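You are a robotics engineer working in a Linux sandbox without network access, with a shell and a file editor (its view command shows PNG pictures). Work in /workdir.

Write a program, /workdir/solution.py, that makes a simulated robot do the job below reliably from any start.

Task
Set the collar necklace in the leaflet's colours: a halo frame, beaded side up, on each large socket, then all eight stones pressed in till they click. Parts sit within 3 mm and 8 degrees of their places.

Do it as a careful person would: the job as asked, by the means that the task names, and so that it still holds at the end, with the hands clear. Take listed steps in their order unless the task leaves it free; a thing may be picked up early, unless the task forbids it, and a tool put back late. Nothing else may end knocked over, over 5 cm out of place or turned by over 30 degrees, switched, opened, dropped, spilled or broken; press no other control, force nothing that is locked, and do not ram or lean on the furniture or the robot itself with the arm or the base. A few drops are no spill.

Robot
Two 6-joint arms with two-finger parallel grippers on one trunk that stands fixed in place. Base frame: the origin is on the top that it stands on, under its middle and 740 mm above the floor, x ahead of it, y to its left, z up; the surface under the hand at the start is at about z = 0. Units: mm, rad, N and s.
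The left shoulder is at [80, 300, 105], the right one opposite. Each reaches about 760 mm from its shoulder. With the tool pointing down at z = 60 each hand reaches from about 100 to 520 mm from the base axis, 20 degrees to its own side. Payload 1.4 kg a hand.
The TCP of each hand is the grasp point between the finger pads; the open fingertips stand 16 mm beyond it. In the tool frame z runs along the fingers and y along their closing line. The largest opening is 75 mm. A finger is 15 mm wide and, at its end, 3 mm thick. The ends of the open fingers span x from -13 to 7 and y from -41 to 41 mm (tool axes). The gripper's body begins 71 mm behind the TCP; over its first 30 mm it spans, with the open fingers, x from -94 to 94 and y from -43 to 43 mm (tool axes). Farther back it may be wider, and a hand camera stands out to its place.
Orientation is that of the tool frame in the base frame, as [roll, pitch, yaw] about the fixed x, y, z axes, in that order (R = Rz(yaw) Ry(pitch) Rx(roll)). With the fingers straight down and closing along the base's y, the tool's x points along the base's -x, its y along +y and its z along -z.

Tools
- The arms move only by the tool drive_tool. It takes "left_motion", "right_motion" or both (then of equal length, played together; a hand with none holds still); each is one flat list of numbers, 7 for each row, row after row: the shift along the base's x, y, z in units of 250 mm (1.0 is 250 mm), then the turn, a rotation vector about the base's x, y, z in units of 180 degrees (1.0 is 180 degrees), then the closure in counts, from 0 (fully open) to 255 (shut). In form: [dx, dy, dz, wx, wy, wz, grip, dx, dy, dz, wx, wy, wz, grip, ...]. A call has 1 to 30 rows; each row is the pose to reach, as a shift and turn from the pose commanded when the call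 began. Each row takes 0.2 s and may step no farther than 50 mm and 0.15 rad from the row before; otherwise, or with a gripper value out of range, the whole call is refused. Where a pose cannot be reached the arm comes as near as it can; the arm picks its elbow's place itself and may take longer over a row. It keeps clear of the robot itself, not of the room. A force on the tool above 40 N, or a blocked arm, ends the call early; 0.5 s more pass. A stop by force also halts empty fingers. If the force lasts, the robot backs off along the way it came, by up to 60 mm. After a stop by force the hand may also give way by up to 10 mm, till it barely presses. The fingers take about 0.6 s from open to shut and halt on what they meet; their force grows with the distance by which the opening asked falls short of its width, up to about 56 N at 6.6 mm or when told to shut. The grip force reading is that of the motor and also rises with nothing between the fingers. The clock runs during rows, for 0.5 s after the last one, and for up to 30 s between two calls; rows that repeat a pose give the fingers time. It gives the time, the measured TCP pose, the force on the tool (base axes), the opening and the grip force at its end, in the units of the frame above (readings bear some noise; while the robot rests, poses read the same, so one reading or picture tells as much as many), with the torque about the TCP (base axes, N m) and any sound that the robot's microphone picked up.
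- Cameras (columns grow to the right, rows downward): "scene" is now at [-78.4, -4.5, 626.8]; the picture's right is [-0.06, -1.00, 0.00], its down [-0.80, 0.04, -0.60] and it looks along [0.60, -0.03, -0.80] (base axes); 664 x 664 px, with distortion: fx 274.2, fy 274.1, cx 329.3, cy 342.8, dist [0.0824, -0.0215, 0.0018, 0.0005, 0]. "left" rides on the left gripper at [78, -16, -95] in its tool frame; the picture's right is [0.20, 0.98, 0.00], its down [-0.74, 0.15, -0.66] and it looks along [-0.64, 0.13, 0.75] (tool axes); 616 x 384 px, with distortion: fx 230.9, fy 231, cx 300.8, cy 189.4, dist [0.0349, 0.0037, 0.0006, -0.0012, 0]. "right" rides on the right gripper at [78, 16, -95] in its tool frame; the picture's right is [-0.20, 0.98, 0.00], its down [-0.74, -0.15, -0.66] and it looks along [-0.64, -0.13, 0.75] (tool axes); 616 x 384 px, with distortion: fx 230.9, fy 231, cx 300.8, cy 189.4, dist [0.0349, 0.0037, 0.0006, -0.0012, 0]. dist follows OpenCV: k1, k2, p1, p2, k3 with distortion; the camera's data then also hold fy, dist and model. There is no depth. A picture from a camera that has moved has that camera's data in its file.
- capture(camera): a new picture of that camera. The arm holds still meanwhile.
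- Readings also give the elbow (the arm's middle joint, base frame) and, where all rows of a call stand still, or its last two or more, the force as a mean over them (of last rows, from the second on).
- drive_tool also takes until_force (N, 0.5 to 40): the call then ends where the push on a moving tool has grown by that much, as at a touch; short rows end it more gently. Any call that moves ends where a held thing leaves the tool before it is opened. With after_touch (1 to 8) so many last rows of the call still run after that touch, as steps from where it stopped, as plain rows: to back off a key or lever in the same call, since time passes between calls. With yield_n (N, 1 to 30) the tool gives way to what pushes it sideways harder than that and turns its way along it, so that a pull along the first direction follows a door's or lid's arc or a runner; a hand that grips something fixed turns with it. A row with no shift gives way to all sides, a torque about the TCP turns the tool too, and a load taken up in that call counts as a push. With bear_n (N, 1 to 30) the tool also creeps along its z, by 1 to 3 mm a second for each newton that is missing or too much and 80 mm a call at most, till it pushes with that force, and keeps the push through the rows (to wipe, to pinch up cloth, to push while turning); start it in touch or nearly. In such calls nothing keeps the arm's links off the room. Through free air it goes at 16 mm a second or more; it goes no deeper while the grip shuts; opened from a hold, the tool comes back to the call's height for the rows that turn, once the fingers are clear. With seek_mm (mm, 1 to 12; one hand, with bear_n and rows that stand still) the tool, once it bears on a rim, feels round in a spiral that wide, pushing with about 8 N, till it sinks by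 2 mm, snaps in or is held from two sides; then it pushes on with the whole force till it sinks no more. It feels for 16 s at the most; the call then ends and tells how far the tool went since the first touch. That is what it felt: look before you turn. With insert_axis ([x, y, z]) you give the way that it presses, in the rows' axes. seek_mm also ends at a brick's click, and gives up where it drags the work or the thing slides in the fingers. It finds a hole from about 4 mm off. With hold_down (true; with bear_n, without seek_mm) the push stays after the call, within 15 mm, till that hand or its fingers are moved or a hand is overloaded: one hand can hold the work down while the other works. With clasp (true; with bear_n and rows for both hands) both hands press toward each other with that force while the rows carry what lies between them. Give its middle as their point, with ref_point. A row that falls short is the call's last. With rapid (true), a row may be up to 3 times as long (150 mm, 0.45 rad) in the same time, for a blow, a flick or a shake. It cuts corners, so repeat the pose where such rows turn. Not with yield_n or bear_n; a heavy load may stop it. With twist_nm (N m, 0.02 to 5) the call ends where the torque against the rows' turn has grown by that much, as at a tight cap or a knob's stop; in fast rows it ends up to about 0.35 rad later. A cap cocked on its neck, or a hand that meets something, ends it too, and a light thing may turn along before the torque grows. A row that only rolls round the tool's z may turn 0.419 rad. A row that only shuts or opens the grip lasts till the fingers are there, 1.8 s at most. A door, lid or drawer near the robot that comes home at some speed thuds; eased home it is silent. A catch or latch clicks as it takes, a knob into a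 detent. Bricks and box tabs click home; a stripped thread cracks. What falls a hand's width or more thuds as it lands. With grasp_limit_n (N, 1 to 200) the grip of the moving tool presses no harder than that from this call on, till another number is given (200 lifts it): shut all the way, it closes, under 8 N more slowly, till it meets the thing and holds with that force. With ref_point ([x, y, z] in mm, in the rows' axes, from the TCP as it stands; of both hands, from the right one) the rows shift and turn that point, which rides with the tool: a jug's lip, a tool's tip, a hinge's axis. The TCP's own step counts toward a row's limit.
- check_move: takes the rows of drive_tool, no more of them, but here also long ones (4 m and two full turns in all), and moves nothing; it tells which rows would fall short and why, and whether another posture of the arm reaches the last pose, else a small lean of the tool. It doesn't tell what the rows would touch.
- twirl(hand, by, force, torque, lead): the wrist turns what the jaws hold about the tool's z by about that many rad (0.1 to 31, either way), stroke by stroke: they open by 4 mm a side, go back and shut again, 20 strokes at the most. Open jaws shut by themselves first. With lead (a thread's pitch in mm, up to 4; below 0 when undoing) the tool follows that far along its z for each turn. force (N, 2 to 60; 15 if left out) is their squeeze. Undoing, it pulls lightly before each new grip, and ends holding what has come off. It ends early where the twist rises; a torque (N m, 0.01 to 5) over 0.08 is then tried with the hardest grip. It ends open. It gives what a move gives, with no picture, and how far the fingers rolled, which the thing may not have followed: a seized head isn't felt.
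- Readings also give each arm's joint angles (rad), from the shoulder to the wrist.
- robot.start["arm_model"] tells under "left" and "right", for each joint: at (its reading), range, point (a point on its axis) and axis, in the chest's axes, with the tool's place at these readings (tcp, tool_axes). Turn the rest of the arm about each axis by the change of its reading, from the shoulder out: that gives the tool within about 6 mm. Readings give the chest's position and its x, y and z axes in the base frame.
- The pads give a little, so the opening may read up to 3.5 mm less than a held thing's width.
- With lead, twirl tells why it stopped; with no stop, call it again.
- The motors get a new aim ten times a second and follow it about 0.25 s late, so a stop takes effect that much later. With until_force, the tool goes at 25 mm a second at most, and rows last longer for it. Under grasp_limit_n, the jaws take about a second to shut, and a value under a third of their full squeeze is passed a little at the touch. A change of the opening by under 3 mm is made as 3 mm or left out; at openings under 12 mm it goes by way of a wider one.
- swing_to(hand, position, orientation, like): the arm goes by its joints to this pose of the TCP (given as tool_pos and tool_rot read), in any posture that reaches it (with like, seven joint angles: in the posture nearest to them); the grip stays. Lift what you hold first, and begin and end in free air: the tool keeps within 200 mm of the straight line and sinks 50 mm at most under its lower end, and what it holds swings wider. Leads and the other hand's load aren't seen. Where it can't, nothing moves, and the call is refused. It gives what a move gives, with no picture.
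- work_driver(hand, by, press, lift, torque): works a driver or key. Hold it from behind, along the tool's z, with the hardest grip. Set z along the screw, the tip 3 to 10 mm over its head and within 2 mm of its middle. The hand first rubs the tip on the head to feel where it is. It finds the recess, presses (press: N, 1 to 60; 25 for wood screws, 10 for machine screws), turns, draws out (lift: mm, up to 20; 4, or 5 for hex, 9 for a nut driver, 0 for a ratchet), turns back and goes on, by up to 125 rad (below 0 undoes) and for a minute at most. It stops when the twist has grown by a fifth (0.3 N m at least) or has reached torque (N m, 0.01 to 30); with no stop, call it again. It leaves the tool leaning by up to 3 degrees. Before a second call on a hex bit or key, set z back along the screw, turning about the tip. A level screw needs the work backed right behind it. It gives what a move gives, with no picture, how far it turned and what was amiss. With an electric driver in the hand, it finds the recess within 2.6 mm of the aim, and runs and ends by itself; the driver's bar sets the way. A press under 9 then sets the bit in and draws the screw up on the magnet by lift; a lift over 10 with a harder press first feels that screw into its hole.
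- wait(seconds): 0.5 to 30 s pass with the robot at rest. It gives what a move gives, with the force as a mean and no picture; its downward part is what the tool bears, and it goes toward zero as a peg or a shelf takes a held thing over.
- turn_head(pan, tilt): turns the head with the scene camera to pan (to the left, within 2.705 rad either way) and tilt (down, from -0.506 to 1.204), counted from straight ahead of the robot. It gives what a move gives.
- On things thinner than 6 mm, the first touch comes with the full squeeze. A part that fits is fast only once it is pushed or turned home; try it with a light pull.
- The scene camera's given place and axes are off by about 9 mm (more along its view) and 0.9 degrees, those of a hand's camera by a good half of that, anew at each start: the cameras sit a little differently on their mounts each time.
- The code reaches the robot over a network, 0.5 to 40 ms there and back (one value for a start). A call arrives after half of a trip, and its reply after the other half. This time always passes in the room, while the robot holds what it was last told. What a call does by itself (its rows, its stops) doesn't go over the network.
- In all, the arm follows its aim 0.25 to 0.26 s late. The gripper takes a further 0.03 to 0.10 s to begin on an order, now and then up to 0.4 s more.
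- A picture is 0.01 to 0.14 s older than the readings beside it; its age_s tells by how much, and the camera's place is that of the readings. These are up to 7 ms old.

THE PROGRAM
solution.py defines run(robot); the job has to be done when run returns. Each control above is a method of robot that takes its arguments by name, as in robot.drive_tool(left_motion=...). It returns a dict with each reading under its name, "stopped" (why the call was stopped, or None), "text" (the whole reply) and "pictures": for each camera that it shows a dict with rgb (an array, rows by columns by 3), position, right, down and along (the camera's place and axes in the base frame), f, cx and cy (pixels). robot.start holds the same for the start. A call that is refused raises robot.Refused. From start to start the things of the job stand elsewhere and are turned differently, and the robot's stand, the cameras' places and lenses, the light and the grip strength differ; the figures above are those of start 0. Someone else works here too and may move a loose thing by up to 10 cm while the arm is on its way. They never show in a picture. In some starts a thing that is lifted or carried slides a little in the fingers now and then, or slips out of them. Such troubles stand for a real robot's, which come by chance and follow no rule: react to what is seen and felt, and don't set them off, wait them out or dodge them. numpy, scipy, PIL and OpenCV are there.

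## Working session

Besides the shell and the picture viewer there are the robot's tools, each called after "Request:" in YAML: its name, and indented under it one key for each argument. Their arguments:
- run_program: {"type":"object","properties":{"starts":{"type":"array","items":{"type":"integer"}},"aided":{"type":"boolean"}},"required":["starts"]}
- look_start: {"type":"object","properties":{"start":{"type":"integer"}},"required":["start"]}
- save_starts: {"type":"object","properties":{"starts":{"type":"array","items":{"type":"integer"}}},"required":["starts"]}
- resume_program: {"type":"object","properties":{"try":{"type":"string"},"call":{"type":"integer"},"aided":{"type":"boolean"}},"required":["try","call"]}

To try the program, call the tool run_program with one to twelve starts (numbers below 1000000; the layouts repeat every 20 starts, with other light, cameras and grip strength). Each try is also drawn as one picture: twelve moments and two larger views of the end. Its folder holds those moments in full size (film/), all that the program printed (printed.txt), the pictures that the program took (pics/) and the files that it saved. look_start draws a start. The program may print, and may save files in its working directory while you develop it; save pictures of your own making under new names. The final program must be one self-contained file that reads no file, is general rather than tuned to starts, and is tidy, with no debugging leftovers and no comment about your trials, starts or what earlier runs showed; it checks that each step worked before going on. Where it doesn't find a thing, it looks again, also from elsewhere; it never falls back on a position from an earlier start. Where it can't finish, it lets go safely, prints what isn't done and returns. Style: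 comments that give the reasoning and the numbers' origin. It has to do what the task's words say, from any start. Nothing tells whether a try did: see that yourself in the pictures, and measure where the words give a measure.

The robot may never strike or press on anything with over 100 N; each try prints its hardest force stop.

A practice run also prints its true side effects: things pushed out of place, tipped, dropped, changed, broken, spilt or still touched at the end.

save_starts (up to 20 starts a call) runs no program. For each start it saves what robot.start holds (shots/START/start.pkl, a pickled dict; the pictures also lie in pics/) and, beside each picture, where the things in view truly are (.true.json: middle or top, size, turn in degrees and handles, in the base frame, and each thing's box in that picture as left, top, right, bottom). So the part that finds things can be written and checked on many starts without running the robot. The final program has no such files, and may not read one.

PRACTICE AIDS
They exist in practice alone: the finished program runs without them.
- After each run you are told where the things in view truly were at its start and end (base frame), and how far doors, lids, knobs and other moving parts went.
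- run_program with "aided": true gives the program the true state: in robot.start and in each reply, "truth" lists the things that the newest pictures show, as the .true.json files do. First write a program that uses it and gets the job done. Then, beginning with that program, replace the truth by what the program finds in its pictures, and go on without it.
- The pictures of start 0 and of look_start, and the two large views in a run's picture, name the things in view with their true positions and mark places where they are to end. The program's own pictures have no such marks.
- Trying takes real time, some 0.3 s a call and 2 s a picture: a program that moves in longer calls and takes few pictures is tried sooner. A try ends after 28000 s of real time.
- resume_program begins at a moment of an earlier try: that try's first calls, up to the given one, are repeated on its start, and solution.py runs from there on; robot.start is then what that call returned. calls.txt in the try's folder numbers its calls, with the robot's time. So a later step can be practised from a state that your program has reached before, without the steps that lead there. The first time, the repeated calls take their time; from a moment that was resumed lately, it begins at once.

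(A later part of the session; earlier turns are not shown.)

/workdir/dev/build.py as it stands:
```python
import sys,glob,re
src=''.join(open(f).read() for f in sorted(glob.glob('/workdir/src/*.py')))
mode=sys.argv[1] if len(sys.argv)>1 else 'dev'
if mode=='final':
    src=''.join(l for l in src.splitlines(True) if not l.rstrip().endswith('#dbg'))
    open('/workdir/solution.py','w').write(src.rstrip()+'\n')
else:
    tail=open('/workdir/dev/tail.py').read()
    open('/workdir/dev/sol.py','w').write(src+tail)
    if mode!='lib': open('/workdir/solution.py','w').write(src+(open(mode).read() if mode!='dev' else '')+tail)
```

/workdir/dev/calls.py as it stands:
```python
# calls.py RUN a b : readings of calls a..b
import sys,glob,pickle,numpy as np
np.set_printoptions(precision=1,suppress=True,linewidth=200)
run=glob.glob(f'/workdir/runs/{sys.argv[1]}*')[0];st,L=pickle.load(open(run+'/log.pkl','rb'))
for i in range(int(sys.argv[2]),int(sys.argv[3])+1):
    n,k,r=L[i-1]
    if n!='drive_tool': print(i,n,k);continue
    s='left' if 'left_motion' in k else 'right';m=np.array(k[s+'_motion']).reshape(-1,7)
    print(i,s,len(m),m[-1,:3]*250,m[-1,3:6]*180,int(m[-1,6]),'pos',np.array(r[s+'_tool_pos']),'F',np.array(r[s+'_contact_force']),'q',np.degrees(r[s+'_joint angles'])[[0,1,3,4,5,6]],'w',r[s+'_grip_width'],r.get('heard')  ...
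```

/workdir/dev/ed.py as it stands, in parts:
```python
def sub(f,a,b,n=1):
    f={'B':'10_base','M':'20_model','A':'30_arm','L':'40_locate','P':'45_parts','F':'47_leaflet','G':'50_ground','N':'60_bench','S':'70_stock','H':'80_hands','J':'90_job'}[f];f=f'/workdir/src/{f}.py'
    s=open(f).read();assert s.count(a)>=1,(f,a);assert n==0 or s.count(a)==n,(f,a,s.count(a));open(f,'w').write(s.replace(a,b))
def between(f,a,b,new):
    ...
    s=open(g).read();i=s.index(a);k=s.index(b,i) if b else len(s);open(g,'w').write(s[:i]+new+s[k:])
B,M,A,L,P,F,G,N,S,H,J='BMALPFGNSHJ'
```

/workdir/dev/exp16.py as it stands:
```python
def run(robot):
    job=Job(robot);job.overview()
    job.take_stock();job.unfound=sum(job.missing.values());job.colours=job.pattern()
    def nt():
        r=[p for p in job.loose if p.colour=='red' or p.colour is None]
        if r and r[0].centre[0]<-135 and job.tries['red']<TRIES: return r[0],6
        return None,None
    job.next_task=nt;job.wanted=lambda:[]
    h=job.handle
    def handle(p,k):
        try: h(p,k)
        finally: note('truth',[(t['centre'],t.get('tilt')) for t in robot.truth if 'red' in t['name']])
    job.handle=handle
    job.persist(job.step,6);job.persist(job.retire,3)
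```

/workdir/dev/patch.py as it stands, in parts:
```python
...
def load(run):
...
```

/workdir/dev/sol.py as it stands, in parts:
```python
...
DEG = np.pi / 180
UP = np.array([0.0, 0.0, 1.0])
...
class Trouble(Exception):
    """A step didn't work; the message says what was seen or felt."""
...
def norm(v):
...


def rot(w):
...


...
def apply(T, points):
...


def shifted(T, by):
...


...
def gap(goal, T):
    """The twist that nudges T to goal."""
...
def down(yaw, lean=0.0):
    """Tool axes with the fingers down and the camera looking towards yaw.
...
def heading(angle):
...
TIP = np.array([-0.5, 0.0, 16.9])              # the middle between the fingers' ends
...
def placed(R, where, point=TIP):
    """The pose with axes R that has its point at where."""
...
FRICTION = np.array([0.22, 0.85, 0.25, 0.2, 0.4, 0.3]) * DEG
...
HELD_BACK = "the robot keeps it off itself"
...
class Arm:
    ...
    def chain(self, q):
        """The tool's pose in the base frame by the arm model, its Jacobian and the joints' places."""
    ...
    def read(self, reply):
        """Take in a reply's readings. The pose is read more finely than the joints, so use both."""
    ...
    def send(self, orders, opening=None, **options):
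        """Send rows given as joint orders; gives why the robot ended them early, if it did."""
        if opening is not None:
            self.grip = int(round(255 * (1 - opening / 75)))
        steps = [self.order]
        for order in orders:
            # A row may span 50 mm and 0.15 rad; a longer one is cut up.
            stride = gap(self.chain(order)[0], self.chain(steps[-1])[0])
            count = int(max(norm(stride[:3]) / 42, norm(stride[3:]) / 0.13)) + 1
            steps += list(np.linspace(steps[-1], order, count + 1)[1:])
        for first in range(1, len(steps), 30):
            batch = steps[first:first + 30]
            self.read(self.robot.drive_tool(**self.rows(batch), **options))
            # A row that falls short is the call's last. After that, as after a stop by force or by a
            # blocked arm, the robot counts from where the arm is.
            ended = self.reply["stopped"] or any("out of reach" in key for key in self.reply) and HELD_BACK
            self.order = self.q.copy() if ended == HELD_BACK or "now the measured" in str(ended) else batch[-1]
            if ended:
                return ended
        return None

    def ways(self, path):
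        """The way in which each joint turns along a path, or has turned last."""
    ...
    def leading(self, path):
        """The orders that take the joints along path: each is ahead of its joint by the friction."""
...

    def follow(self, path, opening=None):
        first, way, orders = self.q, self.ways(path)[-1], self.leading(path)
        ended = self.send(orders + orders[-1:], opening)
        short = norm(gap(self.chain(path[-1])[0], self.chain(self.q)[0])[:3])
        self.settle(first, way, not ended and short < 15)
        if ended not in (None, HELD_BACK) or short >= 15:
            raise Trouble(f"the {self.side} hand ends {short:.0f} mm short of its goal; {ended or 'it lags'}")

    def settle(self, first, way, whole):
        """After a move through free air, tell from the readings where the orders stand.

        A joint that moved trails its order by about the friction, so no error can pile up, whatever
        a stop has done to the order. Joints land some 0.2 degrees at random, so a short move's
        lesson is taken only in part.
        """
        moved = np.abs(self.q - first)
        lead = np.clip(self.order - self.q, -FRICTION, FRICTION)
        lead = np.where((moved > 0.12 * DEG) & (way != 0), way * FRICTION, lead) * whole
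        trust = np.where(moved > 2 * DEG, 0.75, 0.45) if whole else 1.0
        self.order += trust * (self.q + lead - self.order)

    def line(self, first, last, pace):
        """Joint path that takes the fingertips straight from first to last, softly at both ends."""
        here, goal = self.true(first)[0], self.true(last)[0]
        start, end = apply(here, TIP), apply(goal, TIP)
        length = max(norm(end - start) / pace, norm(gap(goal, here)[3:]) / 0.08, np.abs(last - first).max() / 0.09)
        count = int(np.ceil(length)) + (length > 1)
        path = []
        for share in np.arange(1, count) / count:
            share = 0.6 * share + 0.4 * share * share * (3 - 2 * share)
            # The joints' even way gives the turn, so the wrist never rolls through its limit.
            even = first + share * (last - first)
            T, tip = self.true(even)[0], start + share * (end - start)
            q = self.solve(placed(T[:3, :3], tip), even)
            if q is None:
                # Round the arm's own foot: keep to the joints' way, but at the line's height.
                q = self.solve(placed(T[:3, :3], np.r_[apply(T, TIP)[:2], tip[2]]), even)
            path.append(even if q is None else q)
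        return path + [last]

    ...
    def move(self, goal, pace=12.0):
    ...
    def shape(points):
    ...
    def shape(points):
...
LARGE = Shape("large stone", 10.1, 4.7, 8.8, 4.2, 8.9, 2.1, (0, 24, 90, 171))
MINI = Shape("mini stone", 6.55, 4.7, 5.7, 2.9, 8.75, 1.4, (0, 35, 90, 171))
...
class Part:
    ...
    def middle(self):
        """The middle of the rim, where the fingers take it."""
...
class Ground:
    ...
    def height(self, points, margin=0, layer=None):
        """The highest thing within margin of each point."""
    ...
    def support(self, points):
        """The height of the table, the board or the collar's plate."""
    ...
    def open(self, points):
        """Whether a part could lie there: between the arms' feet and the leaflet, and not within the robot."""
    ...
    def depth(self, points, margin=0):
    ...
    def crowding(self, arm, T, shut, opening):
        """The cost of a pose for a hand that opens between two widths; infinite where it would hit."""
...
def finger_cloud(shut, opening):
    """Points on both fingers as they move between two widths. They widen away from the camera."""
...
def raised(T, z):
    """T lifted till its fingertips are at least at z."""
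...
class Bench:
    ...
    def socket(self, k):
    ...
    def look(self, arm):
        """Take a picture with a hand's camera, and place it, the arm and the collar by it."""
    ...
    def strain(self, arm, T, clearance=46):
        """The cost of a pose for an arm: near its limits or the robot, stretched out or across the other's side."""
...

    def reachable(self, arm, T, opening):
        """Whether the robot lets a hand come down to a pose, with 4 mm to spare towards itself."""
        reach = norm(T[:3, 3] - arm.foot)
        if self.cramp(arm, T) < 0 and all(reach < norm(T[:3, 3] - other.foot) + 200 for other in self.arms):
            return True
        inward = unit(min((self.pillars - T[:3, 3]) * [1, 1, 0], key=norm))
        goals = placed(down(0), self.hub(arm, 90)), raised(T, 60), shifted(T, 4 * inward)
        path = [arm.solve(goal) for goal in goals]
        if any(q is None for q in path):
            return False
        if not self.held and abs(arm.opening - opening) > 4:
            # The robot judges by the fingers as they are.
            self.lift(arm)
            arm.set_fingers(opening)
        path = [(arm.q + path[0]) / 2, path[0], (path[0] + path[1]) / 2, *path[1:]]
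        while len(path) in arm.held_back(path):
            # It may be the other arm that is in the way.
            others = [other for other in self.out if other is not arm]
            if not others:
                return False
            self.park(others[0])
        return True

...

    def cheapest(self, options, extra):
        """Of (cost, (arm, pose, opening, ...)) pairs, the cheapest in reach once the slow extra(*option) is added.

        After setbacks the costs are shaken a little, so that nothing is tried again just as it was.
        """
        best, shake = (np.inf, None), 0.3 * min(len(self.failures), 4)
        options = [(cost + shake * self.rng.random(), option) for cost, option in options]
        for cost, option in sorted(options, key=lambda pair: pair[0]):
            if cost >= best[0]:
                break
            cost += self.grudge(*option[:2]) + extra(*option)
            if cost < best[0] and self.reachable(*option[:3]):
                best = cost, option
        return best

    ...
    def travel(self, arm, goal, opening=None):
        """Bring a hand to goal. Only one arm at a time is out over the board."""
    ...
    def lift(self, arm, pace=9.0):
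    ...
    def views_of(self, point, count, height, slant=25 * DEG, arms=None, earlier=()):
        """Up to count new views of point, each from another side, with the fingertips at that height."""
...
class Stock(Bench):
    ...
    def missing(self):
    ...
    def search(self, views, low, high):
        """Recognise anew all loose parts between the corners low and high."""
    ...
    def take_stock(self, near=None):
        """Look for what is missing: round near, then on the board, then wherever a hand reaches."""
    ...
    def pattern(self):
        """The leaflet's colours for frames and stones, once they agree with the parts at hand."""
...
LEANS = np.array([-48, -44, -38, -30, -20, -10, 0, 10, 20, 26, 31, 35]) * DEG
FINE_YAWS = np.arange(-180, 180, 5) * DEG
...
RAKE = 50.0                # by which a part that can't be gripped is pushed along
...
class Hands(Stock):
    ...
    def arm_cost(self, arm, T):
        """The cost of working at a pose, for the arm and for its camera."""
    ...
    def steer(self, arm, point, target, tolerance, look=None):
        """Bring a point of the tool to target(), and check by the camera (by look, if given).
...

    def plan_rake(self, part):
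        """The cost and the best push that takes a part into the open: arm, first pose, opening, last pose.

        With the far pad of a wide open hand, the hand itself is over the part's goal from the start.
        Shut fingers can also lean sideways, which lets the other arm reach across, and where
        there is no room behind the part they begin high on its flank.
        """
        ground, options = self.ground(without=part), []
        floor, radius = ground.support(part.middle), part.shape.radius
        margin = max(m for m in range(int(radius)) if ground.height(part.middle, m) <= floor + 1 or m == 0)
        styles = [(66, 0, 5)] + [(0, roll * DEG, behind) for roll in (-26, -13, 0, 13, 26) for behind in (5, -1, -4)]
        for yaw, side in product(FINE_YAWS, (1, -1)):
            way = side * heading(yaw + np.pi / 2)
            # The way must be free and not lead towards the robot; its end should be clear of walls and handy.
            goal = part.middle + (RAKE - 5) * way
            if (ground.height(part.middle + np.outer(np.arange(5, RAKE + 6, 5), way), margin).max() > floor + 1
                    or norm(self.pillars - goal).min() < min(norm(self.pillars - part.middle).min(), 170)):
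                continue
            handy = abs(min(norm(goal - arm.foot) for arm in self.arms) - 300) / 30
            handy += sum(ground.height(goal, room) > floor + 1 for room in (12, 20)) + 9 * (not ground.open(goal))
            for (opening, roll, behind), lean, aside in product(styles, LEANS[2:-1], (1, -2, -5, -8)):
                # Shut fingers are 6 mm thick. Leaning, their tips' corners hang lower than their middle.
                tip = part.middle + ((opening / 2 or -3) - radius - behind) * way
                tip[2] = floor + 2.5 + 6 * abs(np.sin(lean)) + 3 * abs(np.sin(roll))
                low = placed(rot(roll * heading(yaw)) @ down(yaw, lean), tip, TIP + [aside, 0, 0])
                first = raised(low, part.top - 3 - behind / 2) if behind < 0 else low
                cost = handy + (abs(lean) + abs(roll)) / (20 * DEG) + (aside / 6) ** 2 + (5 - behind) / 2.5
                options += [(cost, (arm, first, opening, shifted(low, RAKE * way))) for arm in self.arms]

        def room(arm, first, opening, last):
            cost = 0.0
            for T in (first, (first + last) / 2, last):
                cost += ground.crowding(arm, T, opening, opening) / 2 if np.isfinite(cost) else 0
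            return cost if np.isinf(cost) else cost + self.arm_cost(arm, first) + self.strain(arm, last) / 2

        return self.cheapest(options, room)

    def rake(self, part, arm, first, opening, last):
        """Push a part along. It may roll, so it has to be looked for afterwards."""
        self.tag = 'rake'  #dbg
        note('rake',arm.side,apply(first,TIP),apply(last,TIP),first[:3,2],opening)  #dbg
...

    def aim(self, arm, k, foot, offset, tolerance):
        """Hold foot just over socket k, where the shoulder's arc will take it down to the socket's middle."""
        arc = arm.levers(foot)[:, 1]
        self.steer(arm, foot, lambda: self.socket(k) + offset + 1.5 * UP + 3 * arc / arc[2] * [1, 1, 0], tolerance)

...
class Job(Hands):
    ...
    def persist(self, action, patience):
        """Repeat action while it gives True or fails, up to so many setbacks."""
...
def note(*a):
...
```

Request:
run_program:
  starts: [337,317,357]
  aided: true

```text
start 337: the program ran to its end; ended at 631 s after 2362 calls; force stops 0; side effects: none; picture: runs/042_start337/film.png
truly, at the start (base frame, mm): gold halo frame middle [287.0, 33.0, 17.0], turned -90.0 degrees; black halo frame middle [287.0, 89.0, 17.0], turned -90.0 degrees; gold halo frame middle [287.0, -293.0, 17.0], turned -90.0 degrees; black halo frame middle [287.0, -237.0, 17.0], turned -90.0 degrees; gold halo frame middle [231.0, 89.0, 17.0], turned -90.0 degrees; teal snap stone middle [337.0, -302.0, 15.0], turned 149.0 degrees; pink snap stone middle [269.0, -22.0, 15.0], turned 65.0 degrees; purple snap stone middle [410.0, -64.0, 19.0], turned 59.0 degrees; pink snap stone middle [131.0, -101.0, 15.0], turned -96.0 degrees; teal snap stone middle [197.0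, -130.0, 17.0], turned 40.0 degrees; white mini snap middle [217.0, -83.0, 15.0], turned 120.0 degrees; red mini snap middle [114.0, -207.0, 5.0], turned 65.0 degrees; white mini snap middle [291.0, -149.0, 14.0], turned 31.0 degrees; necklace leaflet middle [537.0, -102.0, 133.0], turned -90.0 degrees; necklace project board middle [267.0, -102.0, 9.0], turned -90.0 degrees; collar necklace middle [263.0, -102.0, 11.0], turned -90.0 degrees
truly, at the end (base frame, mm): gold halo frame middle [287.0, 33.0, 17.0], turned -90.0 degrees; black halo frame middle [287.0, 89.0, 17.0], turned -90.0 degrees; gold halo frame middle [287.0, -293.0, 17.0], turned -90.0 degrees; black halo frame middle [287.0, -237.0, 17.0], turned -90.0 degrees; gold halo frame middle [231.0, 89.0, 17.0], turned -90.0 degrees; teal snap stone middle [337.0, -302.0, 15.0], turned 149.0 degrees; pink snap stone middle [269.0, -22.0, 15.0], turned 65.0 degrees; purple snap stone middle [410.0, -64.0, 19.0], turned 59.0 degrees; pink snap stone middle [131.0, -101.0, 15.0], turned -96.0 degrees; teal snap stone middle [197.0, -130.0, 17.0], turned 40.0 degrees; white mini snap middle [216.0, -84.0, 14.0], turned 115.0 degrees; red mini snap middle [115.0, -211.0, 5.0], turned 64.0 degrees; white mini snap middle [291.0, -149.0, 14.0], turned 31.0 degrees; collar necklace middle [263.0, -102.0, 11.0], turned -90.0 degrees; necklace project board middle [267.0, -102.0, 9.0], turned -90.0 degrees; necklace leaflet middle [537.0, -102.0, 133.0], turned -90.0 degrees
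Setback: no hand can get at the red mini stone.
Setback: no hand can get at the red mini stone.
Setback: no hand can get at the red mini stone.
Setback: no hand can get at the red mini stone.
calls 2362 real s 600 cpu 195

start 317: the program ran to its end; ended at 844 s after 2738 calls; force stops 0; side effects: none; picture: runs/042_start317/film.png
truly, at the start (base frame, mm): gold halo frame middle [287.0, 33.0, 17.0], turned -90.0 degrees; black halo frame middle [287.0, 89.0, 17.0], turned -90.0 degrees; gold halo frame middle [287.0, -293.0, 17.0], turned -90.0 degrees; black halo frame middle [287.0, -237.0, 17.0], turned -90.0 degrees; gold halo frame middle [231.0, 89.0, 17.0], turned -90.0 degrees; teal snap stone middle [337.0, -302.0, 15.0], turned 149.0 degrees; pink snap stone middle [269.0, -22.0, 15.0], turned 65.0 degrees; purple snap stone middle [410.0, -64.0, 19.0], turned 59.0 degrees; pink snap stone middle [131.0, -101.0, 15.0], turned -96.0 degrees; teal snap stone middle [197.0, -130.0, 17.0], turned 40.0 degrees; white mini snap middle [217.0, -83.0, 15.0], turned 120.0 degrees; red mini snap middle [114.0, -207.0, 5.0], turned 65.0 degrees; necklace leaflet middle [537.0, -102.0, 133.0], turned -90.0 degrees; necklace project board middle [267.0, -102.0, 9.0], turned -90.0 degrees; collar necklace middle [263.0, -102.0, 11.0], turned -90.0 degrees
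truly, at the end (base frame, mm): gold halo frame middle [287.0, 33.0, 17.0], turned -90.0 degrees; black halo frame middle [287.0, 89.0, 17.0], turned -90.0 degrees; gold halo frame middle [287.0, -293.0, 17.0], turned -90.0 degrees; black halo frame middle [287.0, -237.0, 17.0], turned -90.0 degrees; gold halo frame middle [231.0, 89.0, 17.0], turned -90.0 degrees; teal snap stone middle [337.0, -302.0, 15.0], turned 149.0 degrees; pink snap stone middle [269.0, -22.0, 15.0], turned 65.0 degrees; purple snap stone middle [410.0, -64.0, 19.0], turned 59.0 degrees; pink snap stone middle [131.0, -101.0, 15.0], turned -96.0 degrees; teal snap stone middle [197.0, -130.0, 17.0], turned 40.0 degrees; white mini snap middle [216.0, -84.0, 14.0], turned 115.0 degrees; red mini snap middle [115.0, -148.0, 5.0], turned 21.0 degrees; white mini snap middle [291.0, -149.0, 14.0], turned 31.0 degrees; collar necklace middle [263.0, -102.0, 11.0], turned -90.0 degrees; necklace project board middle [267.0, -102.0, 9.0], turned -90.0 degrees; necklace leaflet middle [537.0, -102.0, 133.0], turned -90.0 degrees
Setback: no hand can get at the red mini stone.
Setback: no hand can get at the red mini stone.
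Setback: no hand can get at the red mini stone.
Setback: the right hand ends 45 mm short of its goal; it lags.
Setback: the right hand ends 48 mm short of its goal; it lags.
Setback: the right hand ends 44 mm short of its goal; it lags.
Setback: the right hand ends 47 mm short of its goal; it lags.
calls 2738 real s 779 cpu 271

start 357: the program ran to its end; ended at 834 s after 2857 calls; force stops 0; side effects: none; picture: runs/042_start357/film.png
truly, at the start (base frame, mm): gold halo frame middle [287.0, 33.0, 17.0], turned -90.0 degrees; black halo frame middle [287.0, 89.0, 17.0], turned -90.0 degrees; gold halo frame middle [287.0, -293.0, 17.0], turned -90.0 degrees; black halo frame middle [287.0, -237.0, 17.0], turned -90.0 degrees; gold halo frame middle [231.0, 89.0, 17.0], turned -90.0 degrees; teal snap stone middle [337.0, -302.0, 15.0], turned 149.0 degrees; pink snap stone middle [269.0, -22.0, 15.0], turned 65.0 degrees; purple snap stone middle [410.0, -64.0, 19.0], turned 59.0 degrees; pink snap stone middle [131.0, -101.0, 15.0], turned -96.0 degrees; teal snap stone middle [197.0, -130.0, 17.0], turned 40.0 degrees; white mini snap middle [217.0, -83.0, 15.0], turned 120.0 degrees; red mini snap middle [114.0, -207.0, 5.0], turned 65.0 degrees; white mini snap middle [291.0, -149.0, 14.0], turned 31.0 degrees; necklace leaflet middle [537.0, -102.0, 133.0], turned -90.0 degrees; necklace project board middle [267.0, -102.0, 9.0], turned -90.0 degrees; collar necklace middle [263.0, -102.0, 11.0], turned -90.0 degrees
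truly, at the end (base frame, mm): gold halo frame middle [287.0, 33.0, 17.0], turned -90.0 degrees; black halo frame middle [287.0, 89.0, 17.0], turned -90.0 degrees; gold halo frame middle [287.0, -293.0, 17.0], turned -90.0 degrees; black halo frame middle [287.0, -237.0, 17.0], turned -90.0 degrees; gold halo frame middle [231.0, 89.0, 17.0], turned -90.0 degrees; teal snap stone middle [374.0, -312.0, 15.0], turned 152.0 degrees; pink snap stone middle [269.0, -22.0, 15.0], turned 65.0 degrees; purple snap stone middle [410.0, -64.0, 19.0], turned 59.0 degrees; pink snap stone middle [131.0, -101.0, 15.0], turned -96.0 degrees; teal snap stone middle [197.0, -130.0, 17.0], turned 40.0 degrees; white mini snap middle [216.0, -84.0, 14.0], turned 115.0 degrees; red mini snap middle [114.0, -207.0, 5.0], turned 65.0 degrees; white mini snap middle [291.0, -149.0, 14.0], turned 31.0 degrees; collar necklace middle [262.0, -102.0, 11.0], turned -90.0 degrees; necklace project board middle [267.0, -102.0, 9.0], turned -90.0 degrees; necklace leaflet middle [537.0, -102.0, 133.0], turned -90.0 degrees
Setback: no hand can get at the red mini stone.
Setback: the right hand ends 44 mm short of its goal; it lags.
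Setback: the right hand ends 49 mm short of its goal; it lags.
Setback: no hand can get at the red mini stone.
Setback: no hand can get at the red mini stone.
Setback: no hand can get at the red mini stone.
calls 2857 real s 746 cpu 238
```

```bash
cd /workdir; for r in runs/042_*; do echo $r; grep -h "truth\|rake\|grip\|!!\|blocked\|Error" $r/notes.txt | cut -c1-170; done
```

```text
runs/042_start317
[130] grip red mini stone inf None
[691] rake? inf inf
[691] truth [([114.0, -207.0, 5.0], 35)]
[691] !!  no hand can get at the red mini stone
[722] grip red mini stone inf None
[1273] rake? inf inf
[1273] truth [([114.0, -207.0, 5.0], 35)]
[1273] !!  no hand can get at the red mini stone
[1306] grip red mini stone inf None
[1840] rake? inf inf
[1840] truth [([114.0, -207.0, 5.0], 35)]
[1840] !!  no hand can get at the red mini stone
[1877] grip red mini stone inf None
[2488] rake? 20.81 inf
[2488] rake right [-151.31 -109.92   10.98] [-164.25  -61.62    3.37] [-0.17 -0.04 -0.98] 0
[2510] truth [([115.0, -158.0, 5.0], 34)]
[2555] grip red mini stone 14.38 ('right', 0, 0, -3.8, 2.6, 9)
[2564] rake? 10.05 11.98
[2564] rake right [-149.25  -60.68   11.89] [-170.38  -15.37    2.5 ] [ 0.  0. -1.] 0
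[2577] truth [([115.0, -158.0, 5.0], 34)]
[2577] !!  the right hand ends 45 mm short of its goal; it lags
[2579] !!  the right hand ends 48 mm short of its goal; it lags
[2636] grip red mini stone 12.76 ('right', -180, -10, 1.2, 1.7, 9)
[2652] rake? 10.93 10.36
[2652] rake right [-152.84  -72.03    3.56] [-169.94  -25.05    3.56] [ 0.39 -0.08 -0.92] 0
[2664] truth [([115.0, -148.0, 5.0], 34)]
[2710] grip red mini stone 12.41 ('right', 175, 0, 3.5, 1.0, 9)
[2722] rake? 10.88 10.01
[2722] rake right [-157.73  -24.73    3.87] [-166.41   24.51    3.87] [ 0.34  0.06 -0.94] 66
[2732] truth [([115.0, -148.0, 5.0], 34)]
[2732] !!  the right hand ends 44 mm short of its goal; it lags
[2734] !!  the right hand ends 47 mm short of its goal; it lags
runs/042_start337
[136] grip red mini stone inf None
[217] rake? 13.96 inf
[217] rake right [-149.11 -108.49   11.92] [-170.24  -63.18    3.37] [-0.16 -0.07 -0.98] 0
[233] blocked 1.93 [1.3, 1.3, 2.1]
[237] truth [([115.0, -211.0, 5.0], 34)]
[296] grip red mini stone inf None
[788] rake? inf inf
[788] truth [([115.0, -211.0, 5.0], 34)]
[788] !!  no hand can get at the red mini stone
[824] grip red mini stone inf None
[1345] rake? inf inf
[1345] truth [([115.0, -211.0, 5.0], 34)]
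[1345] !!  no hand can get at the red mini stone
[1376] grip red mini stone inf None
[1924] rake? inf inf
[1924] truth [([115.0, -211.0, 5.0], 34)]
[1924] !!  no hand can get at the red mini stone
[1945] grip red mini stone inf None
[2362] rake? inf inf
[2362] truth [([115.0, -211.0, 5.0], 34)]
[2362] !!  no hand can get at the red mini stone
runs/042_start357
[266] grip red mini stone inf None
[829] rake? inf inf
[829] truth [([114.0, -207.0, 5.0], 35)]
[829] !!  no hand can get at the red mini stone
[864] grip red mini stone inf None
[1060] rake? 15.47 inf
[1060] rake right [-149.74 -110.55   11.52] [-166.84  -63.57    3.37] [-0.16 -0.06 -0.98] 0
[1077] blocked 2.18 [1.8, 3.4, 3.1]
[1080] truth [([114.0, -207.0, 5.0], 35)]
[1080] !!  the right hand ends 44 mm short of its goal; it lags
[1082] !!  the right hand ends 49 mm short of its goal; it lags
[1135] grip red mini stone inf None
[1612] rake? inf inf
[1612] truth [([114.0, -207.0, 5.0], 35)]
[1612] !!  no hand can get at the red mini stone
[1649] grip red mini stone inf None
[2269] rake? inf inf
[2269] truth [([114.0, -207.0, 5.0], 35)]
[2269] !!  no hand can get at the red mini stone
[2302] grip red mini stone inf None
[2857] rake? inf inf
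[2857] truth [([114.0, -207.0, 5.0], 35)]
[2857] !!  no hand can get at the red mini stone
```

```bash
cd /workdir && python3 dev/calls.py 042_start357 1072 1084 | grep -v check_move | cut -c1-200;  python3 dev/calls.py 042_start317 2728 2734 | grep -v check_move | cut -c1-200; python3 - <<'E'
import pickle,glob
for run,ids in (('042_start357',(1078,1079,1080,1081,1082)),('042_start317',(2731,2732))):
  st,L=pickle.load(open(f'runs/{run}/log.pkl','rb'))
  for i in ids:
    n,k,r=L[i-1];print(i,[l[:200] for l in r['text'].split('\n') if not l.startswith(('truth','right_','left_','chest','head','time','right joints','left joints'))])
for run in sorted(glob.glob('runs/041*')):
  st,L=pickle.load(open(f'{run}/log.pkl','rb'))
  print(run,[(i,r[key][:90]) for i,(n,k,r) in enumerate(L,1) for key in r if 'out of reach' in key])
E
```

```text
1072 right 4 [-1.5 -0.9 -7.6] [-0.5  0.6  0.4] 255 pos [ 113.8 -204.5   28.5] F [ 0.3 -0.2  6.2] q [ 40.9 -14.2 142.8  61.6  83.6  24.7] w 0.0  
1073 right 2 [ 0.2  0.2 -1.2] [-0.2  0.2  0. ] 255 pos [ 113.9 -204.5   28.4] F [1.8 0.4 8.4] q [ 40.9 -14.  142.7  61.6  83.6  24.7] w 0.0  
1074 right 2 [ 0.1  0.1 -1.1] [-0.2  0.2  0. ] 255 pos [ 114.2 -204.6   28.3] F [ 0.2 -0.9  9.1] q [ 40.7 -13.9 142.7  61.6  83.6  24.7] w 0.0  
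1075 right 2 [-0.1  0.3 -1. ] [-0.2  0.2  0.1] 255 pos [ 114.5 -204.3   28.3] F [-0.2  0.   9.6] q [ 40.5 -12.8 142.2  61.8  83.4  24.5] w 0.0  
1076 right 2 [-0.2 -0.2 -1.1] [-0.3  0.3  0. ] 255 pos [ 114.4 -204.1   28.3] F [ 2.   1.4 11.9] q [ 40.6 -12.8 142.2  61.7  83.4  24.5] w 0.0  
1077 right 3 [2.  1.2 6.9] [ 0.8 -0.6 -0.3] 255 pos [ 114.3 -204.8   29.1] F [1.8 3.4 3.1] q [ 40.5 -12.9 142.2  62.   83.4  24.4] w 0.0  
1078 capture {'camera': 'right'}
1079 right 7 [-6.  10.8 -8.2] [ 2.5 -2.8  0.9] 255 pos [ 113.1 -202.5   28.2] F [ 6.1 -2.4 14.2] q [ 43.8 -16.1 143.3  60.9  85.1  26.2] w 0.0  
1080 right 15 [-17.7  41.3  -5.1] [-0.7  2.1  0.1] 255 pos [ 109.  -197.8   25.9] F [11.7 -9.9 20.5] q [ 55.   -9.6 139.9  62.9  92.4  35.2] w 0.0  
1081 right 3 [0. 0. 0.] [0. 0. 0.] 255 pos [ 109.  -197.7   25.9] F [10.7 -8.9 18.7] q [ 55.   -9.5 139.9  62.9  92.5  35.2] w 0.0  
1082 right 5 [ 0.8  0.7 28.8] [ 0.6 -0.4  0.5] 255 pos [  92.4 -155.2   37.9] F [ 0.2 -0.5 -2.7] q [ 56.4 -11.3 137.9  60.3  80.9  38.5] w 0.0  
1083 right 3 [0. 0. 0.] [0. 0. 0.] 255 pos [  92.4 -155.1   38. ] F [ 0.3  0.  -2.5] q [ 56.4 -11.3 137.9  60.3  80.9  38.5] w 0.0  
1084 right 4 [ 0.3  0.7 20.1] [ 0.8 -0.5  0.5] 255 pos [  92.9 -153.3   57.6] F [ 0.  -1.  -1.8] q [ 56.4 -13.8 134.8  64.8  80.8  38.6] w 0.0  
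2728 capture {'camera': 'right'}
2729 right 5 [ -1.   -0.5 -15.8] [-0.6  0.8  0.6] 31 pos [  94.8 -120.1   20.4] F [-2.7 -0.3  5.5] q [ 80.5 -19.9 144.   49.1 105.8  73.2] w 66.0  
2730 capture {'camera': 'right'}
2731 right 6 [-2.9 12.6  1.6] [ 1.8 -1.3  0.2] 31 pos [  93.4 -118.7   19.8] F [ 2.4 -3.5  3.3] q [ 82.6 -19.2 143.7  49.3 107.6  74.4] w 65.8  
2732 right 15 [-8.5 43.1  0. ] [ 0.9  0.6 -0.2] 31 pos [  92.7 -114.3   22.7] F [  3.2 -10.2  11.8] q [ 85.  -10.2 136.8  55.2 109.9  76. ] w 65.0  
2733 right 3 [0. 0. 0.] [0. 0. 0.] 31 pos [  92.6 -114.3   22.7] F [ 2.9 -9.1 11.2] q [ 85.1 -10.2 136.8  55.2 109.9  76. ] w 65.0  
2734 right 6 [ 0.2  0.7 33.2] [ 0.8 -0.1  0.4] 31 pos [ 87.4 -68.   47.1] F [ 0.5 -0.9 -1.9] q [ 85.4 -11.6 132.   51.7 107.4  77.8] w 66.0  
1078 ['taken']
1079 []
1080 []
1081 []
1082 []
2731 []
2732 []
runs/041_start317 [(66, "row 20 (row 20: the arm would meet the robot's body; short by 15.0 mm and 0.017 rad)")]
runs/041_start337 [(72, "row 21 (row 21: the arm would meet the robot's body; short by 14.0 mm and 0.017 rad)")]
```

```bash
cd /workdir && python3 - <<'E'
import sys;sys.path.insert(0,'/workdir/dev')
from ed import *
sub(A,'''            ended = self.reply["stopped"] or any("out of reach" in key for key in self.reply) and HELD_BACK
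            self.order = self.q.copy() if ended == HELD_BACK or "now the measured" in str(ended) else batch[-1]
            if ended:
                return ended
        return None
''','''            ended = self.reply["stopped"] or any("out of reach" in key for key in self.reply) and HELD_BACK
            self.order = self.q.copy() if ended else batch[-1]
            if ended:
                return ended
        return None
''')
between(A,'    def follow(self, path','    def line(self','''    def follow(self, path, opening=None):
        """Take the joints along path, and tell from the readings where the orders stand.

        A joint that moved through free air trails its order by about the friction, so no error can
        pile up, whatever a stop has done to the order. Joints land some 0.2 degrees at random, so a
        short move's lesson is taken only in part.
        """
        first, way, orders = self.q, self.ways(path)[-1], self.leading(path)
        ended = self.send(orders + orders[-1:], opening)
        short = norm(gap(self.chain(path[-1])[0], self.chain(self.q)[0])[:3])
        if ended not in (None, HELD_BACK) or short >= 15:
            raise Trouble(f"the {self.side} hand ends {short:.0f} mm short of its goal; {ended or 'something holds it'}")
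        if not ended:
            moved = np.abs(self.q - first)
            lead = np.clip(self.order - self.q, -FRICTION, FRICTION)
            lead = np.where((moved > 0.12 * DEG) & (way != 0), way * FRICTION, lead)
            self.order = self.order + np.where(moved > 2 * DEG, 0.75, 0.45) * (self.q + lead - self.order)

''')
sub(N,'''    def reachable(self, arm, T, opening):
        """Whether the robot lets a hand come down to a pose, with 4 mm to spare towards itself."""''','''    def reachable(self, arm, T, opening, spare):
        """Whether the robot lets a hand come down to a pose, with so much to spare towards itself."""''')
sub(N,'shifted(T, 4 * inward)','shifted(T, spare * inward)')
sub(N,'def cheapest(self, options, extra):','def cheapest(self, options, extra, spare=4.0):')
sub(N,'self.reachable(*option[:3]):','self.reachable(*option[:3], spare):')
between(H,'    def plan_rake(self, part):','    def aim(self','''    def plan_rake(self, part):
        """The cost and the best push that takes a part into the open: arm, first pose, opening, way.

        With the far pad of a wide open hand, the hand itself is over the part's goal from the start.
        Shut fingers can also lean sideways, which lets the other arm reach across, and where
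        there is no room behind the part they come down on its flank.
        """
        ground, options = self.ground(without=part), []
        floor, radius = ground.support(part.middle), part.shape.radius
        margin = max(m for m in range(int(radius)) if ground.height(part.middle, m) <= floor + 1 or m == 0)
        styles = [(66, 0, 5)] + [(0, roll * DEG, behind) for roll in (-26, -13, 0, 13, 26) for behind in (5, 0, -3)]
        for yaw, side in product(FINE_YAWS, (1, -1)):
            way = side * heading(yaw + np.pi / 2)
            # The way must be free and not lead towards the robot; its end should be clear of walls and handy.
            goal = part.middle + (RAKE - 5) * way
            if (ground.height(part.middle + np.outer(np.arange(5, RAKE + 6, 5), way), margin).max() > floor + 1
                    or norm(self.pillars - goal).min() < min(norm(self.pillars - part.middle).min(), 170)):
                continue
            handy = abs(min(norm(goal - arm.foot) for arm in self.arms) - 300) / 30
            handy += sum(ground.height(goal, room) > floor + 1 for room in (12, 20)) + 9 * (not ground.open(goal))
            for (opening, roll, behind), lean, aside in product(styles, LEANS[2:-1], (1, -2, -5, -8)):
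                # Shut fingers are 6 mm thick. Leaning, their tips' corners hang lower than their middle.
                tip = part.middle + ((opening / 2 or -3) - radius - behind) * way
                tip[2] = floor + 5 - behind / 2 + 6 * abs(np.sin(lean)) + 3 * abs(np.sin(roll))
                first = placed(rot(roll * heading(yaw)) @ down(yaw, lean), tip, TIP + [aside, 0, 0])
                cost = handy + (abs(lean) + abs(roll)) / (20 * DEG) + (aside / 6) ** 2 + (5 - behind) / 2.5
                options += [(cost, (arm, first, opening, way)) for arm in self.arms]

        def room(arm, first, opening, way):
            cost, last = 0.0, shifted(first, RAKE * way)
            for T in (first, (first + last) / 2, last):
                # The pads' rubber sticks to whatever it brushes.
                if np.isinf(cost) or ground.depth(apply(T, finger_cloud(opening, opening)), 1) > -0.5:
                    return np.inf
                cost += ground.crowding(arm, T, opening, opening) / 2
            return cost + self.arm_cost(arm, first) + self.strain(arm, last) / 2

        # Held back a little, the finger still meets the part.
        return self.cheapest(options, room, spare=0.5)

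    def rake(self, part, arm, first, opening, way):
        """Push a part along, in stages so that a caught finger shows. It may roll, so it has to be looked for."""
        self.tag = 'rake'  #dbg
        note('rake',arm.side,apply(first,TIP),way,first[:3,2],opening)  #dbg
        self.travel(arm, raised(first, part.top + 10), opening)
        self.steer(arm, TIP, lambda: apply(raised(first, part.top + 4), TIP), (1.2, 1.2, 2))
        # Should the part still be here afterwards, then this push has failed.
        self.failures.append(self.attempt)
        self.loose.remove(part)
        self.last_seen = part.centre + RAKE * way
        for length in np.linspace(0, RAKE, 5):
            arm.move(shifted(first, length * way), pace=4)
            self.look(arm)
            note('raking',apply(arm.tool,TIP)-apply(first,TIP)-length*way)  #dbg
        self.lift(arm, 6)

''')
E
python3 - <<'E'
s=open('/workdir/dev/exp16.py').read()
s=s.replace("job.take_stock();job.unfound=sum(job.missing.values());job.colours=job.pattern()","""job.views_of(job.socket(2),3,55,arms=[job.arms[0]]);job.views_of(job.socket(2),3,55,arms=[job.arms[1]]);job.colours=[[],[]]
    job.loose=[Part(MINI,'red',np.array([-153.8,-104.3,8.0]),np.array([-.57,0,.82])),Part(LARGE,'pink',np.array([-136,1,17.]),UP),Part(LARGE,'teal',np.array([-70,-28,19.]),UP),Part(MINI,'white',np.array([-50,19,17.]),UP)]
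    def ts(near=None):
        if not [p for p in job.loose if p.colour=='red']:
            c=[t for t in robot.truth if 'red' in t['name']][0]['centre'];job.loose.append(Part(MINI,'red',np.array([c[0]-267.5,c[1]+102.5,8.]),UP))
    job.take_stock=ts;job.unfound=-1;job.in_the_way=lambda p:False;job.socket_under=lambda p:None""").replace("return r[0],6","job.unfound=-1;return r[0],None").replace("persist(job.step,6)","persist(job.step,3)")
open('/workdir/dev/exp16.py','w').write(s)
E
python3 dev/build.py dev/exp16.py
```

```text
(no output)
```

Request:
run_program:
  starts: [337,357]
  aided: true

```text
start 337: the program ran to its end; ended at 270 s after 947 calls; force stops 0; side effects: none; picture: runs/043_start337/film.png
truly, at the start (base frame, mm): gold halo frame middle [287.0, 33.0, 17.0], turned -90.0 degrees; black halo frame middle [287.0, 89.0, 17.0], turned -90.0 degrees; gold halo frame middle [287.0, -293.0, 17.0], turned -90.0 degrees; black halo frame middle [287.0, -237.0, 17.0], turned -90.0 degrees; gold halo frame middle [231.0, 89.0, 17.0], turned -90.0 degrees; teal snap stone middle [337.0, -302.0, 15.0], turned 149.0 degrees; pink snap stone middle [269.0, -22.0, 15.0], turned 65.0 degrees; purple snap stone middle [410.0, -64.0, 19.0], turned 59.0 degrees; pink snap stone middle [131.0, -101.0, 15.0], turned -96.0 degrees; teal snap stone middle [197.0, -130.0, 17.0], turned 40.0 degrees; white mini snap middle [217.0, -83.0, 15.0], turned 120.0 degrees; red mini snap middle [114.0, -207.0, 5.0], turned 65.0 degrees; white mini snap middle [291.0, -149.0, 14.0], turned 31.0 degrees; necklace leaflet middle [537.0, -102.0, 133.0], turned -90.0 degrees; necklace project board middle [267.0, -102.0, 9.0], turned -90.0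 degrees; collar necklace middle [263.0, -102.0, 11.0], turned -90.0 degrees
truly, at the end (base frame, mm): gold halo frame middle [287.0, 33.0, 17.0], turned -90.0 degrees; black halo frame middle [287.0, 89.0, 17.0], turned -90.0 degrees; gold halo frame middle [287.0, -293.0, 17.0], turned -90.0 degrees; black halo frame middle [287.0, -237.0, 17.0], turned -90.0 degrees; gold halo frame middle [231.0, 89.0, 17.0], turned -90.0 degrees; teal snap stone middle [337.0, -302.0, 15.0], turned 149.0 degrees; pink snap stone middle [269.0, -22.0, 15.0], turned 65.0 degrees; purple snap stone middle [410.0, -64.0, 19.0], turned 59.0 degrees; pink snap stone middle [131.0, -101.0, 15.0], turned -96.0 degrees; teal snap stone middle [197.0, -130.0, 17.0], turned 40.0 degrees; white mini snap middle [217.0, -83.0, 15.0], turned 120.0 degrees; red mini snap middle [114.0, -207.0, 5.0], turned 65.0 degrees; white mini snap middle [291.0, -149.0, 14.0], turned 31.0 degrees; collar necklace middle [263.0, -102.0, 11.0], turned -90.0 degrees; necklace project board middle [267.0, -102.0, 9.0], turned -90.0 degrees; necklace leaflet middle [537.0, -102.0, 133.0], turned -90.0 degrees
Setback: no hand can get at the red mini stone.
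Setback: no hand can get at the red mini stone.
Setback: no hand can get at the red mini stone.
calls 947 real s 241 cpu 74

start 357: the program ran to its end; ended at 282 s after 1070 calls; force stops 0; side effects: none; picture: runs/043_start357/film.png
truly, at the start (base frame, mm): gold halo frame middle [287.0, 33.0, 17.0], turned -90.0 degrees; black halo frame middle [287.0, 89.0, 17.0], turned -90.0 degrees; gold halo frame middle [287.0, -293.0, 17.0], turned -90.0 degrees; black halo frame middle [287.0, -237.0, 17.0], turned -90.0 degrees; gold halo frame middle [231.0, 89.0, 17.0], turned -90.0 degrees; teal snap stone middle [337.0, -302.0, 15.0], turned 149.0 degrees; pink snap stone middle [269.0, -22.0, 15.0], turned 65.0 degrees; purple snap stone middle [410.0, -64.0, 19.0], turned 59.0 degrees; pink snap stone middle [131.0, -101.0, 15.0], turned -96.0 degrees; teal snap stone middle [197.0, -130.0, 17.0], turned 40.0 degrees; white mini snap middle [217.0, -83.0, 15.0], turned 120.0 degrees; red mini snap middle [114.0, -207.0, 5.0], turned 65.0 degrees; white mini snap middle [291.0, -149.0, 14.0], turned 31.0 degrees; necklace leaflet middle [537.0, -102.0, 133.0], turned -90.0 degrees; necklace project board middle [267.0, -102.0, 9.0], turned -90.0 degrees; collar necklace middle [263.0, -102.0, 11.0], turned -90.0 degrees
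truly, at the end (base frame, mm): gold halo frame middle [287.0, 33.0, 17.0], turned -90.0 degrees; black halo frame middle [287.0, 89.0, 17.0], turned -90.0 degrees; gold halo frame middle [287.0, -293.0, 17.0], turned -90.0 degrees; black halo frame middle [287.0, -237.0, 17.0], turned -90.0 degrees; gold halo frame middle [231.0, 89.0, 17.0], turned -90.0 degrees; teal snap stone middle [337.0, -302.0, 15.0], turned 149.0 degrees; pink snap stone middle [269.0, -22.0, 15.0], turned 65.0 degrees; purple snap stone middle [410.0, -64.0, 19.0], turned 59.0 degrees; pink snap stone middle [131.0, -101.0, 15.0], turned -96.0 degrees; teal snap stone middle [197.0, -130.0, 17.0], turned 40.0 degrees; white mini snap middle [217.0, -83.0, 15.0], turned 120.0 degrees; red mini snap middle [114.0, -207.0, 5.0], turned 65.0 degrees; white mini snap middle [291.0, -149.0, 14.0], turned 31.0 degrees; collar necklace middle [263.0, -102.0, 11.0], turned -90.0 degrees; necklace project board middle [267.0, -102.0, 9.0], turned -90.0 degrees; necklace leaflet middle [537.0, -102.0, 133.0], turned -90.0 degrees
Setback: no hand can get at the red mini stone.
Setback: no hand can get at the red mini stone.
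Setback: no hand can get at the red mini stone.
calls 1070 real s 249 cpu 65
```

```bash
cd /workdir; for r in runs/043_*; do echo $r; grep -h "truth\|rak\|grip\|!!\|blocked\|Error" $r/notes.txt | cut -c1-170; done
```

```text
runs/043_start337
[61] grip red mini stone inf None
[290] rake? inf inf
[290] truth [([114.0, -207.0, 5.0], 35)]
[290] !!  no hand can get at the red mini stone
[325] grip red mini stone inf None
[554] rake? inf inf
[554] truth [([114.0, -207.0, 5.0], 35)]
[554] !!  no hand can get at the red mini stone
[588] grip red mini stone inf None
[947] rake? inf inf
[947] truth [([114.0, -207.0, 5.0], 35)]
[947] !!  no hand can get at the red mini stone
runs/043_start357
[60] grip red mini stone inf None
[375] rake? inf inf
[375] truth [([114.0, -207.0, 5.0], 35)]
[375] !!  no hand can get at the red mini stone
[410] grip red mini stone inf None
[724] rake? inf inf
[724] truth [([114.0, -207.0, 5.0], 35)]
[724] !!  no hand can get at the red mini stone
[756] grip red mini stone inf None
[1070] rake? inf inf
[1070] truth [([114.0, -207.0, 5.0], 35)]
[1070] !!  no hand can get at the red mini stone
```

```bash
cd /workdir && cat > /tmp/t4.py <<'E'
import sys,re;sys.path.insert(0,'/workdir/dev')
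from patch import *
st,L,ev=load('043_start357')
class Rb: start=st
out=[]
for i in range(61,376):
    n,k,r=L[i-1]
    if n=='check_move':
        s=list(k)[0][:-7];t=r.get(s+' hand would fall short','');m=re.search(r'row ([\d, ]+) \(row \d+: (.*?); short by ([\d.]+)',t)
        out.append((s,m and m[1],m and m[2][-12:],m and 5*int(float(m[3])/5)))
print(sorted(Counter(out).items(),key=str))
E
python3 /tmp/t4.py; python3 dev/calls.py 041_start317 66 75 | cut -c1-190;python3 dev/calls.py 041_start337 79 85 | cut -c1-190
```

```text
[(('left', '5', "robot's body", 25), 4), (('left', '5', "robot's body", 30), 45), (('left', '5', "robot's body", 35), 48), (('left', '5', "robot's body", 40), 1), (('left', None, None, None), 2), (('right', '4, 5', "robot's body", 0), 18), (('right', '4, 5', "robot's body", 10), 71), (('right', '4, 5', "robot's body", 15), 21), (('right', '4, 5', "robot's body", 5), 75), (('right', '4, 5', 'he other arm', 65), 1), (('right', '4, 5', 'he shoulder)', 30), 3), (('right', '4, 5', 'he shoulder)', 35), 4), (('right', '4, 5', 'he shoulder)', 40), 6), (('right', '5', "robot's body", 45), 12)]
66 right 21 [-128.3  122.1  -92.1] [-8.8 39.9  6.8] 255 pos [ 117.5 -206.4   56.5] F [ 0.7 -1.6  1.4] q [ 41.8 -12.9 135.8  72.7  90.   45.9] w 0.0  
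67 right 4 [-11.1   8.8 -21. ] [-0.3  0.1 -0.6] 255 pos [ 105.9 -197.2   35.5] F [ 1.8 -0.5  1.6] q [ 46.3 -10.9 139.6  67.4  88.7  50.9] w 0.0  
68 right 4 [ 4.6 -3.3 -7.3] [-0.7  0.1 -0. ] 255 pos [ 109.6 -198.    28.3] F [-0.7  0.9  1.7] q [ 45.   -9.2 140.2  65.5  88.9  50.4] w 0.0  
69 capture {'camera': 'right'}
70 right 5 [-4.3 -4.3 -6.1] [-3.  3. -0.] 255 pos [ 105.8 -205.1   22.2] F [0.9 0.1 1.1] q [ 45.   -5.  140.3  65.7  89.6  49.7] w 0.0  
71 capture {'camera': 'right'}
72 right 15 [ 0.7 38.3  3.6] [ 4.3 -3.7 -0.1] 255 pos [ 102.3 -173.3   26.2] F [-1.2 -2.1  1.8] q [ 52.2  -5.4 137.6  64.3  87.4  56.4] w 0.0  
73 capture {'camera': 'right'}
74 right 7 [-0.9 -2.5 30.9] [ 0.3 -0.7  0.4] 255 pos [ 104.6 -170.7   50.8] F [ 0.8 -0.2 -2.6] q [ 52.   -8.9 133.8  70.1  87.4  56.4] w 0.0  
75 capture {'camera': 'right'}
79 right 2 [-0.8 -0.8  0.5] [-0.2  0.2  0. ] 255 pos [ 110.4 -196.7   28.5] F [-0.7  0.3  0.2] q [ 45.1  -9.6 140.2  65.2  88.8  50.3] w 0.0  
80 capture {'camera': 'right'}
81 right 5 [-4.1 -4.1 -6. ] [-3.  3. -0.] 255 pos [ 105.8 -203.4   24.6] F [ 0.8 -0.1  2. ] q [ 45.1  -5.3 139.8  66.3  89.3  50.1] w 0.0  
82 capture {'camera': 'right'}
83 right 15 [ 1.6 40.   0.2] [ 4.1 -3.8  0.1] 255 pos [ 104.3 -169.1   22.3] F [-0.2 -2.4 -1. ] q [ 52.5  -4.4 137.5  63.   87.4  57. ] w 0.0  
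84 capture {'camera': 'right'}
85 right 8 [ 1.1 -1.6 33.2] [ 0.4 -0.8 -0.1] 255 pos [ 107.1 -167.5   52.3] F [ 1.2 -1.  -2. ] q [ 52.   -8.4 132.9  70.2  87.4  57. ] w 0.0  
```

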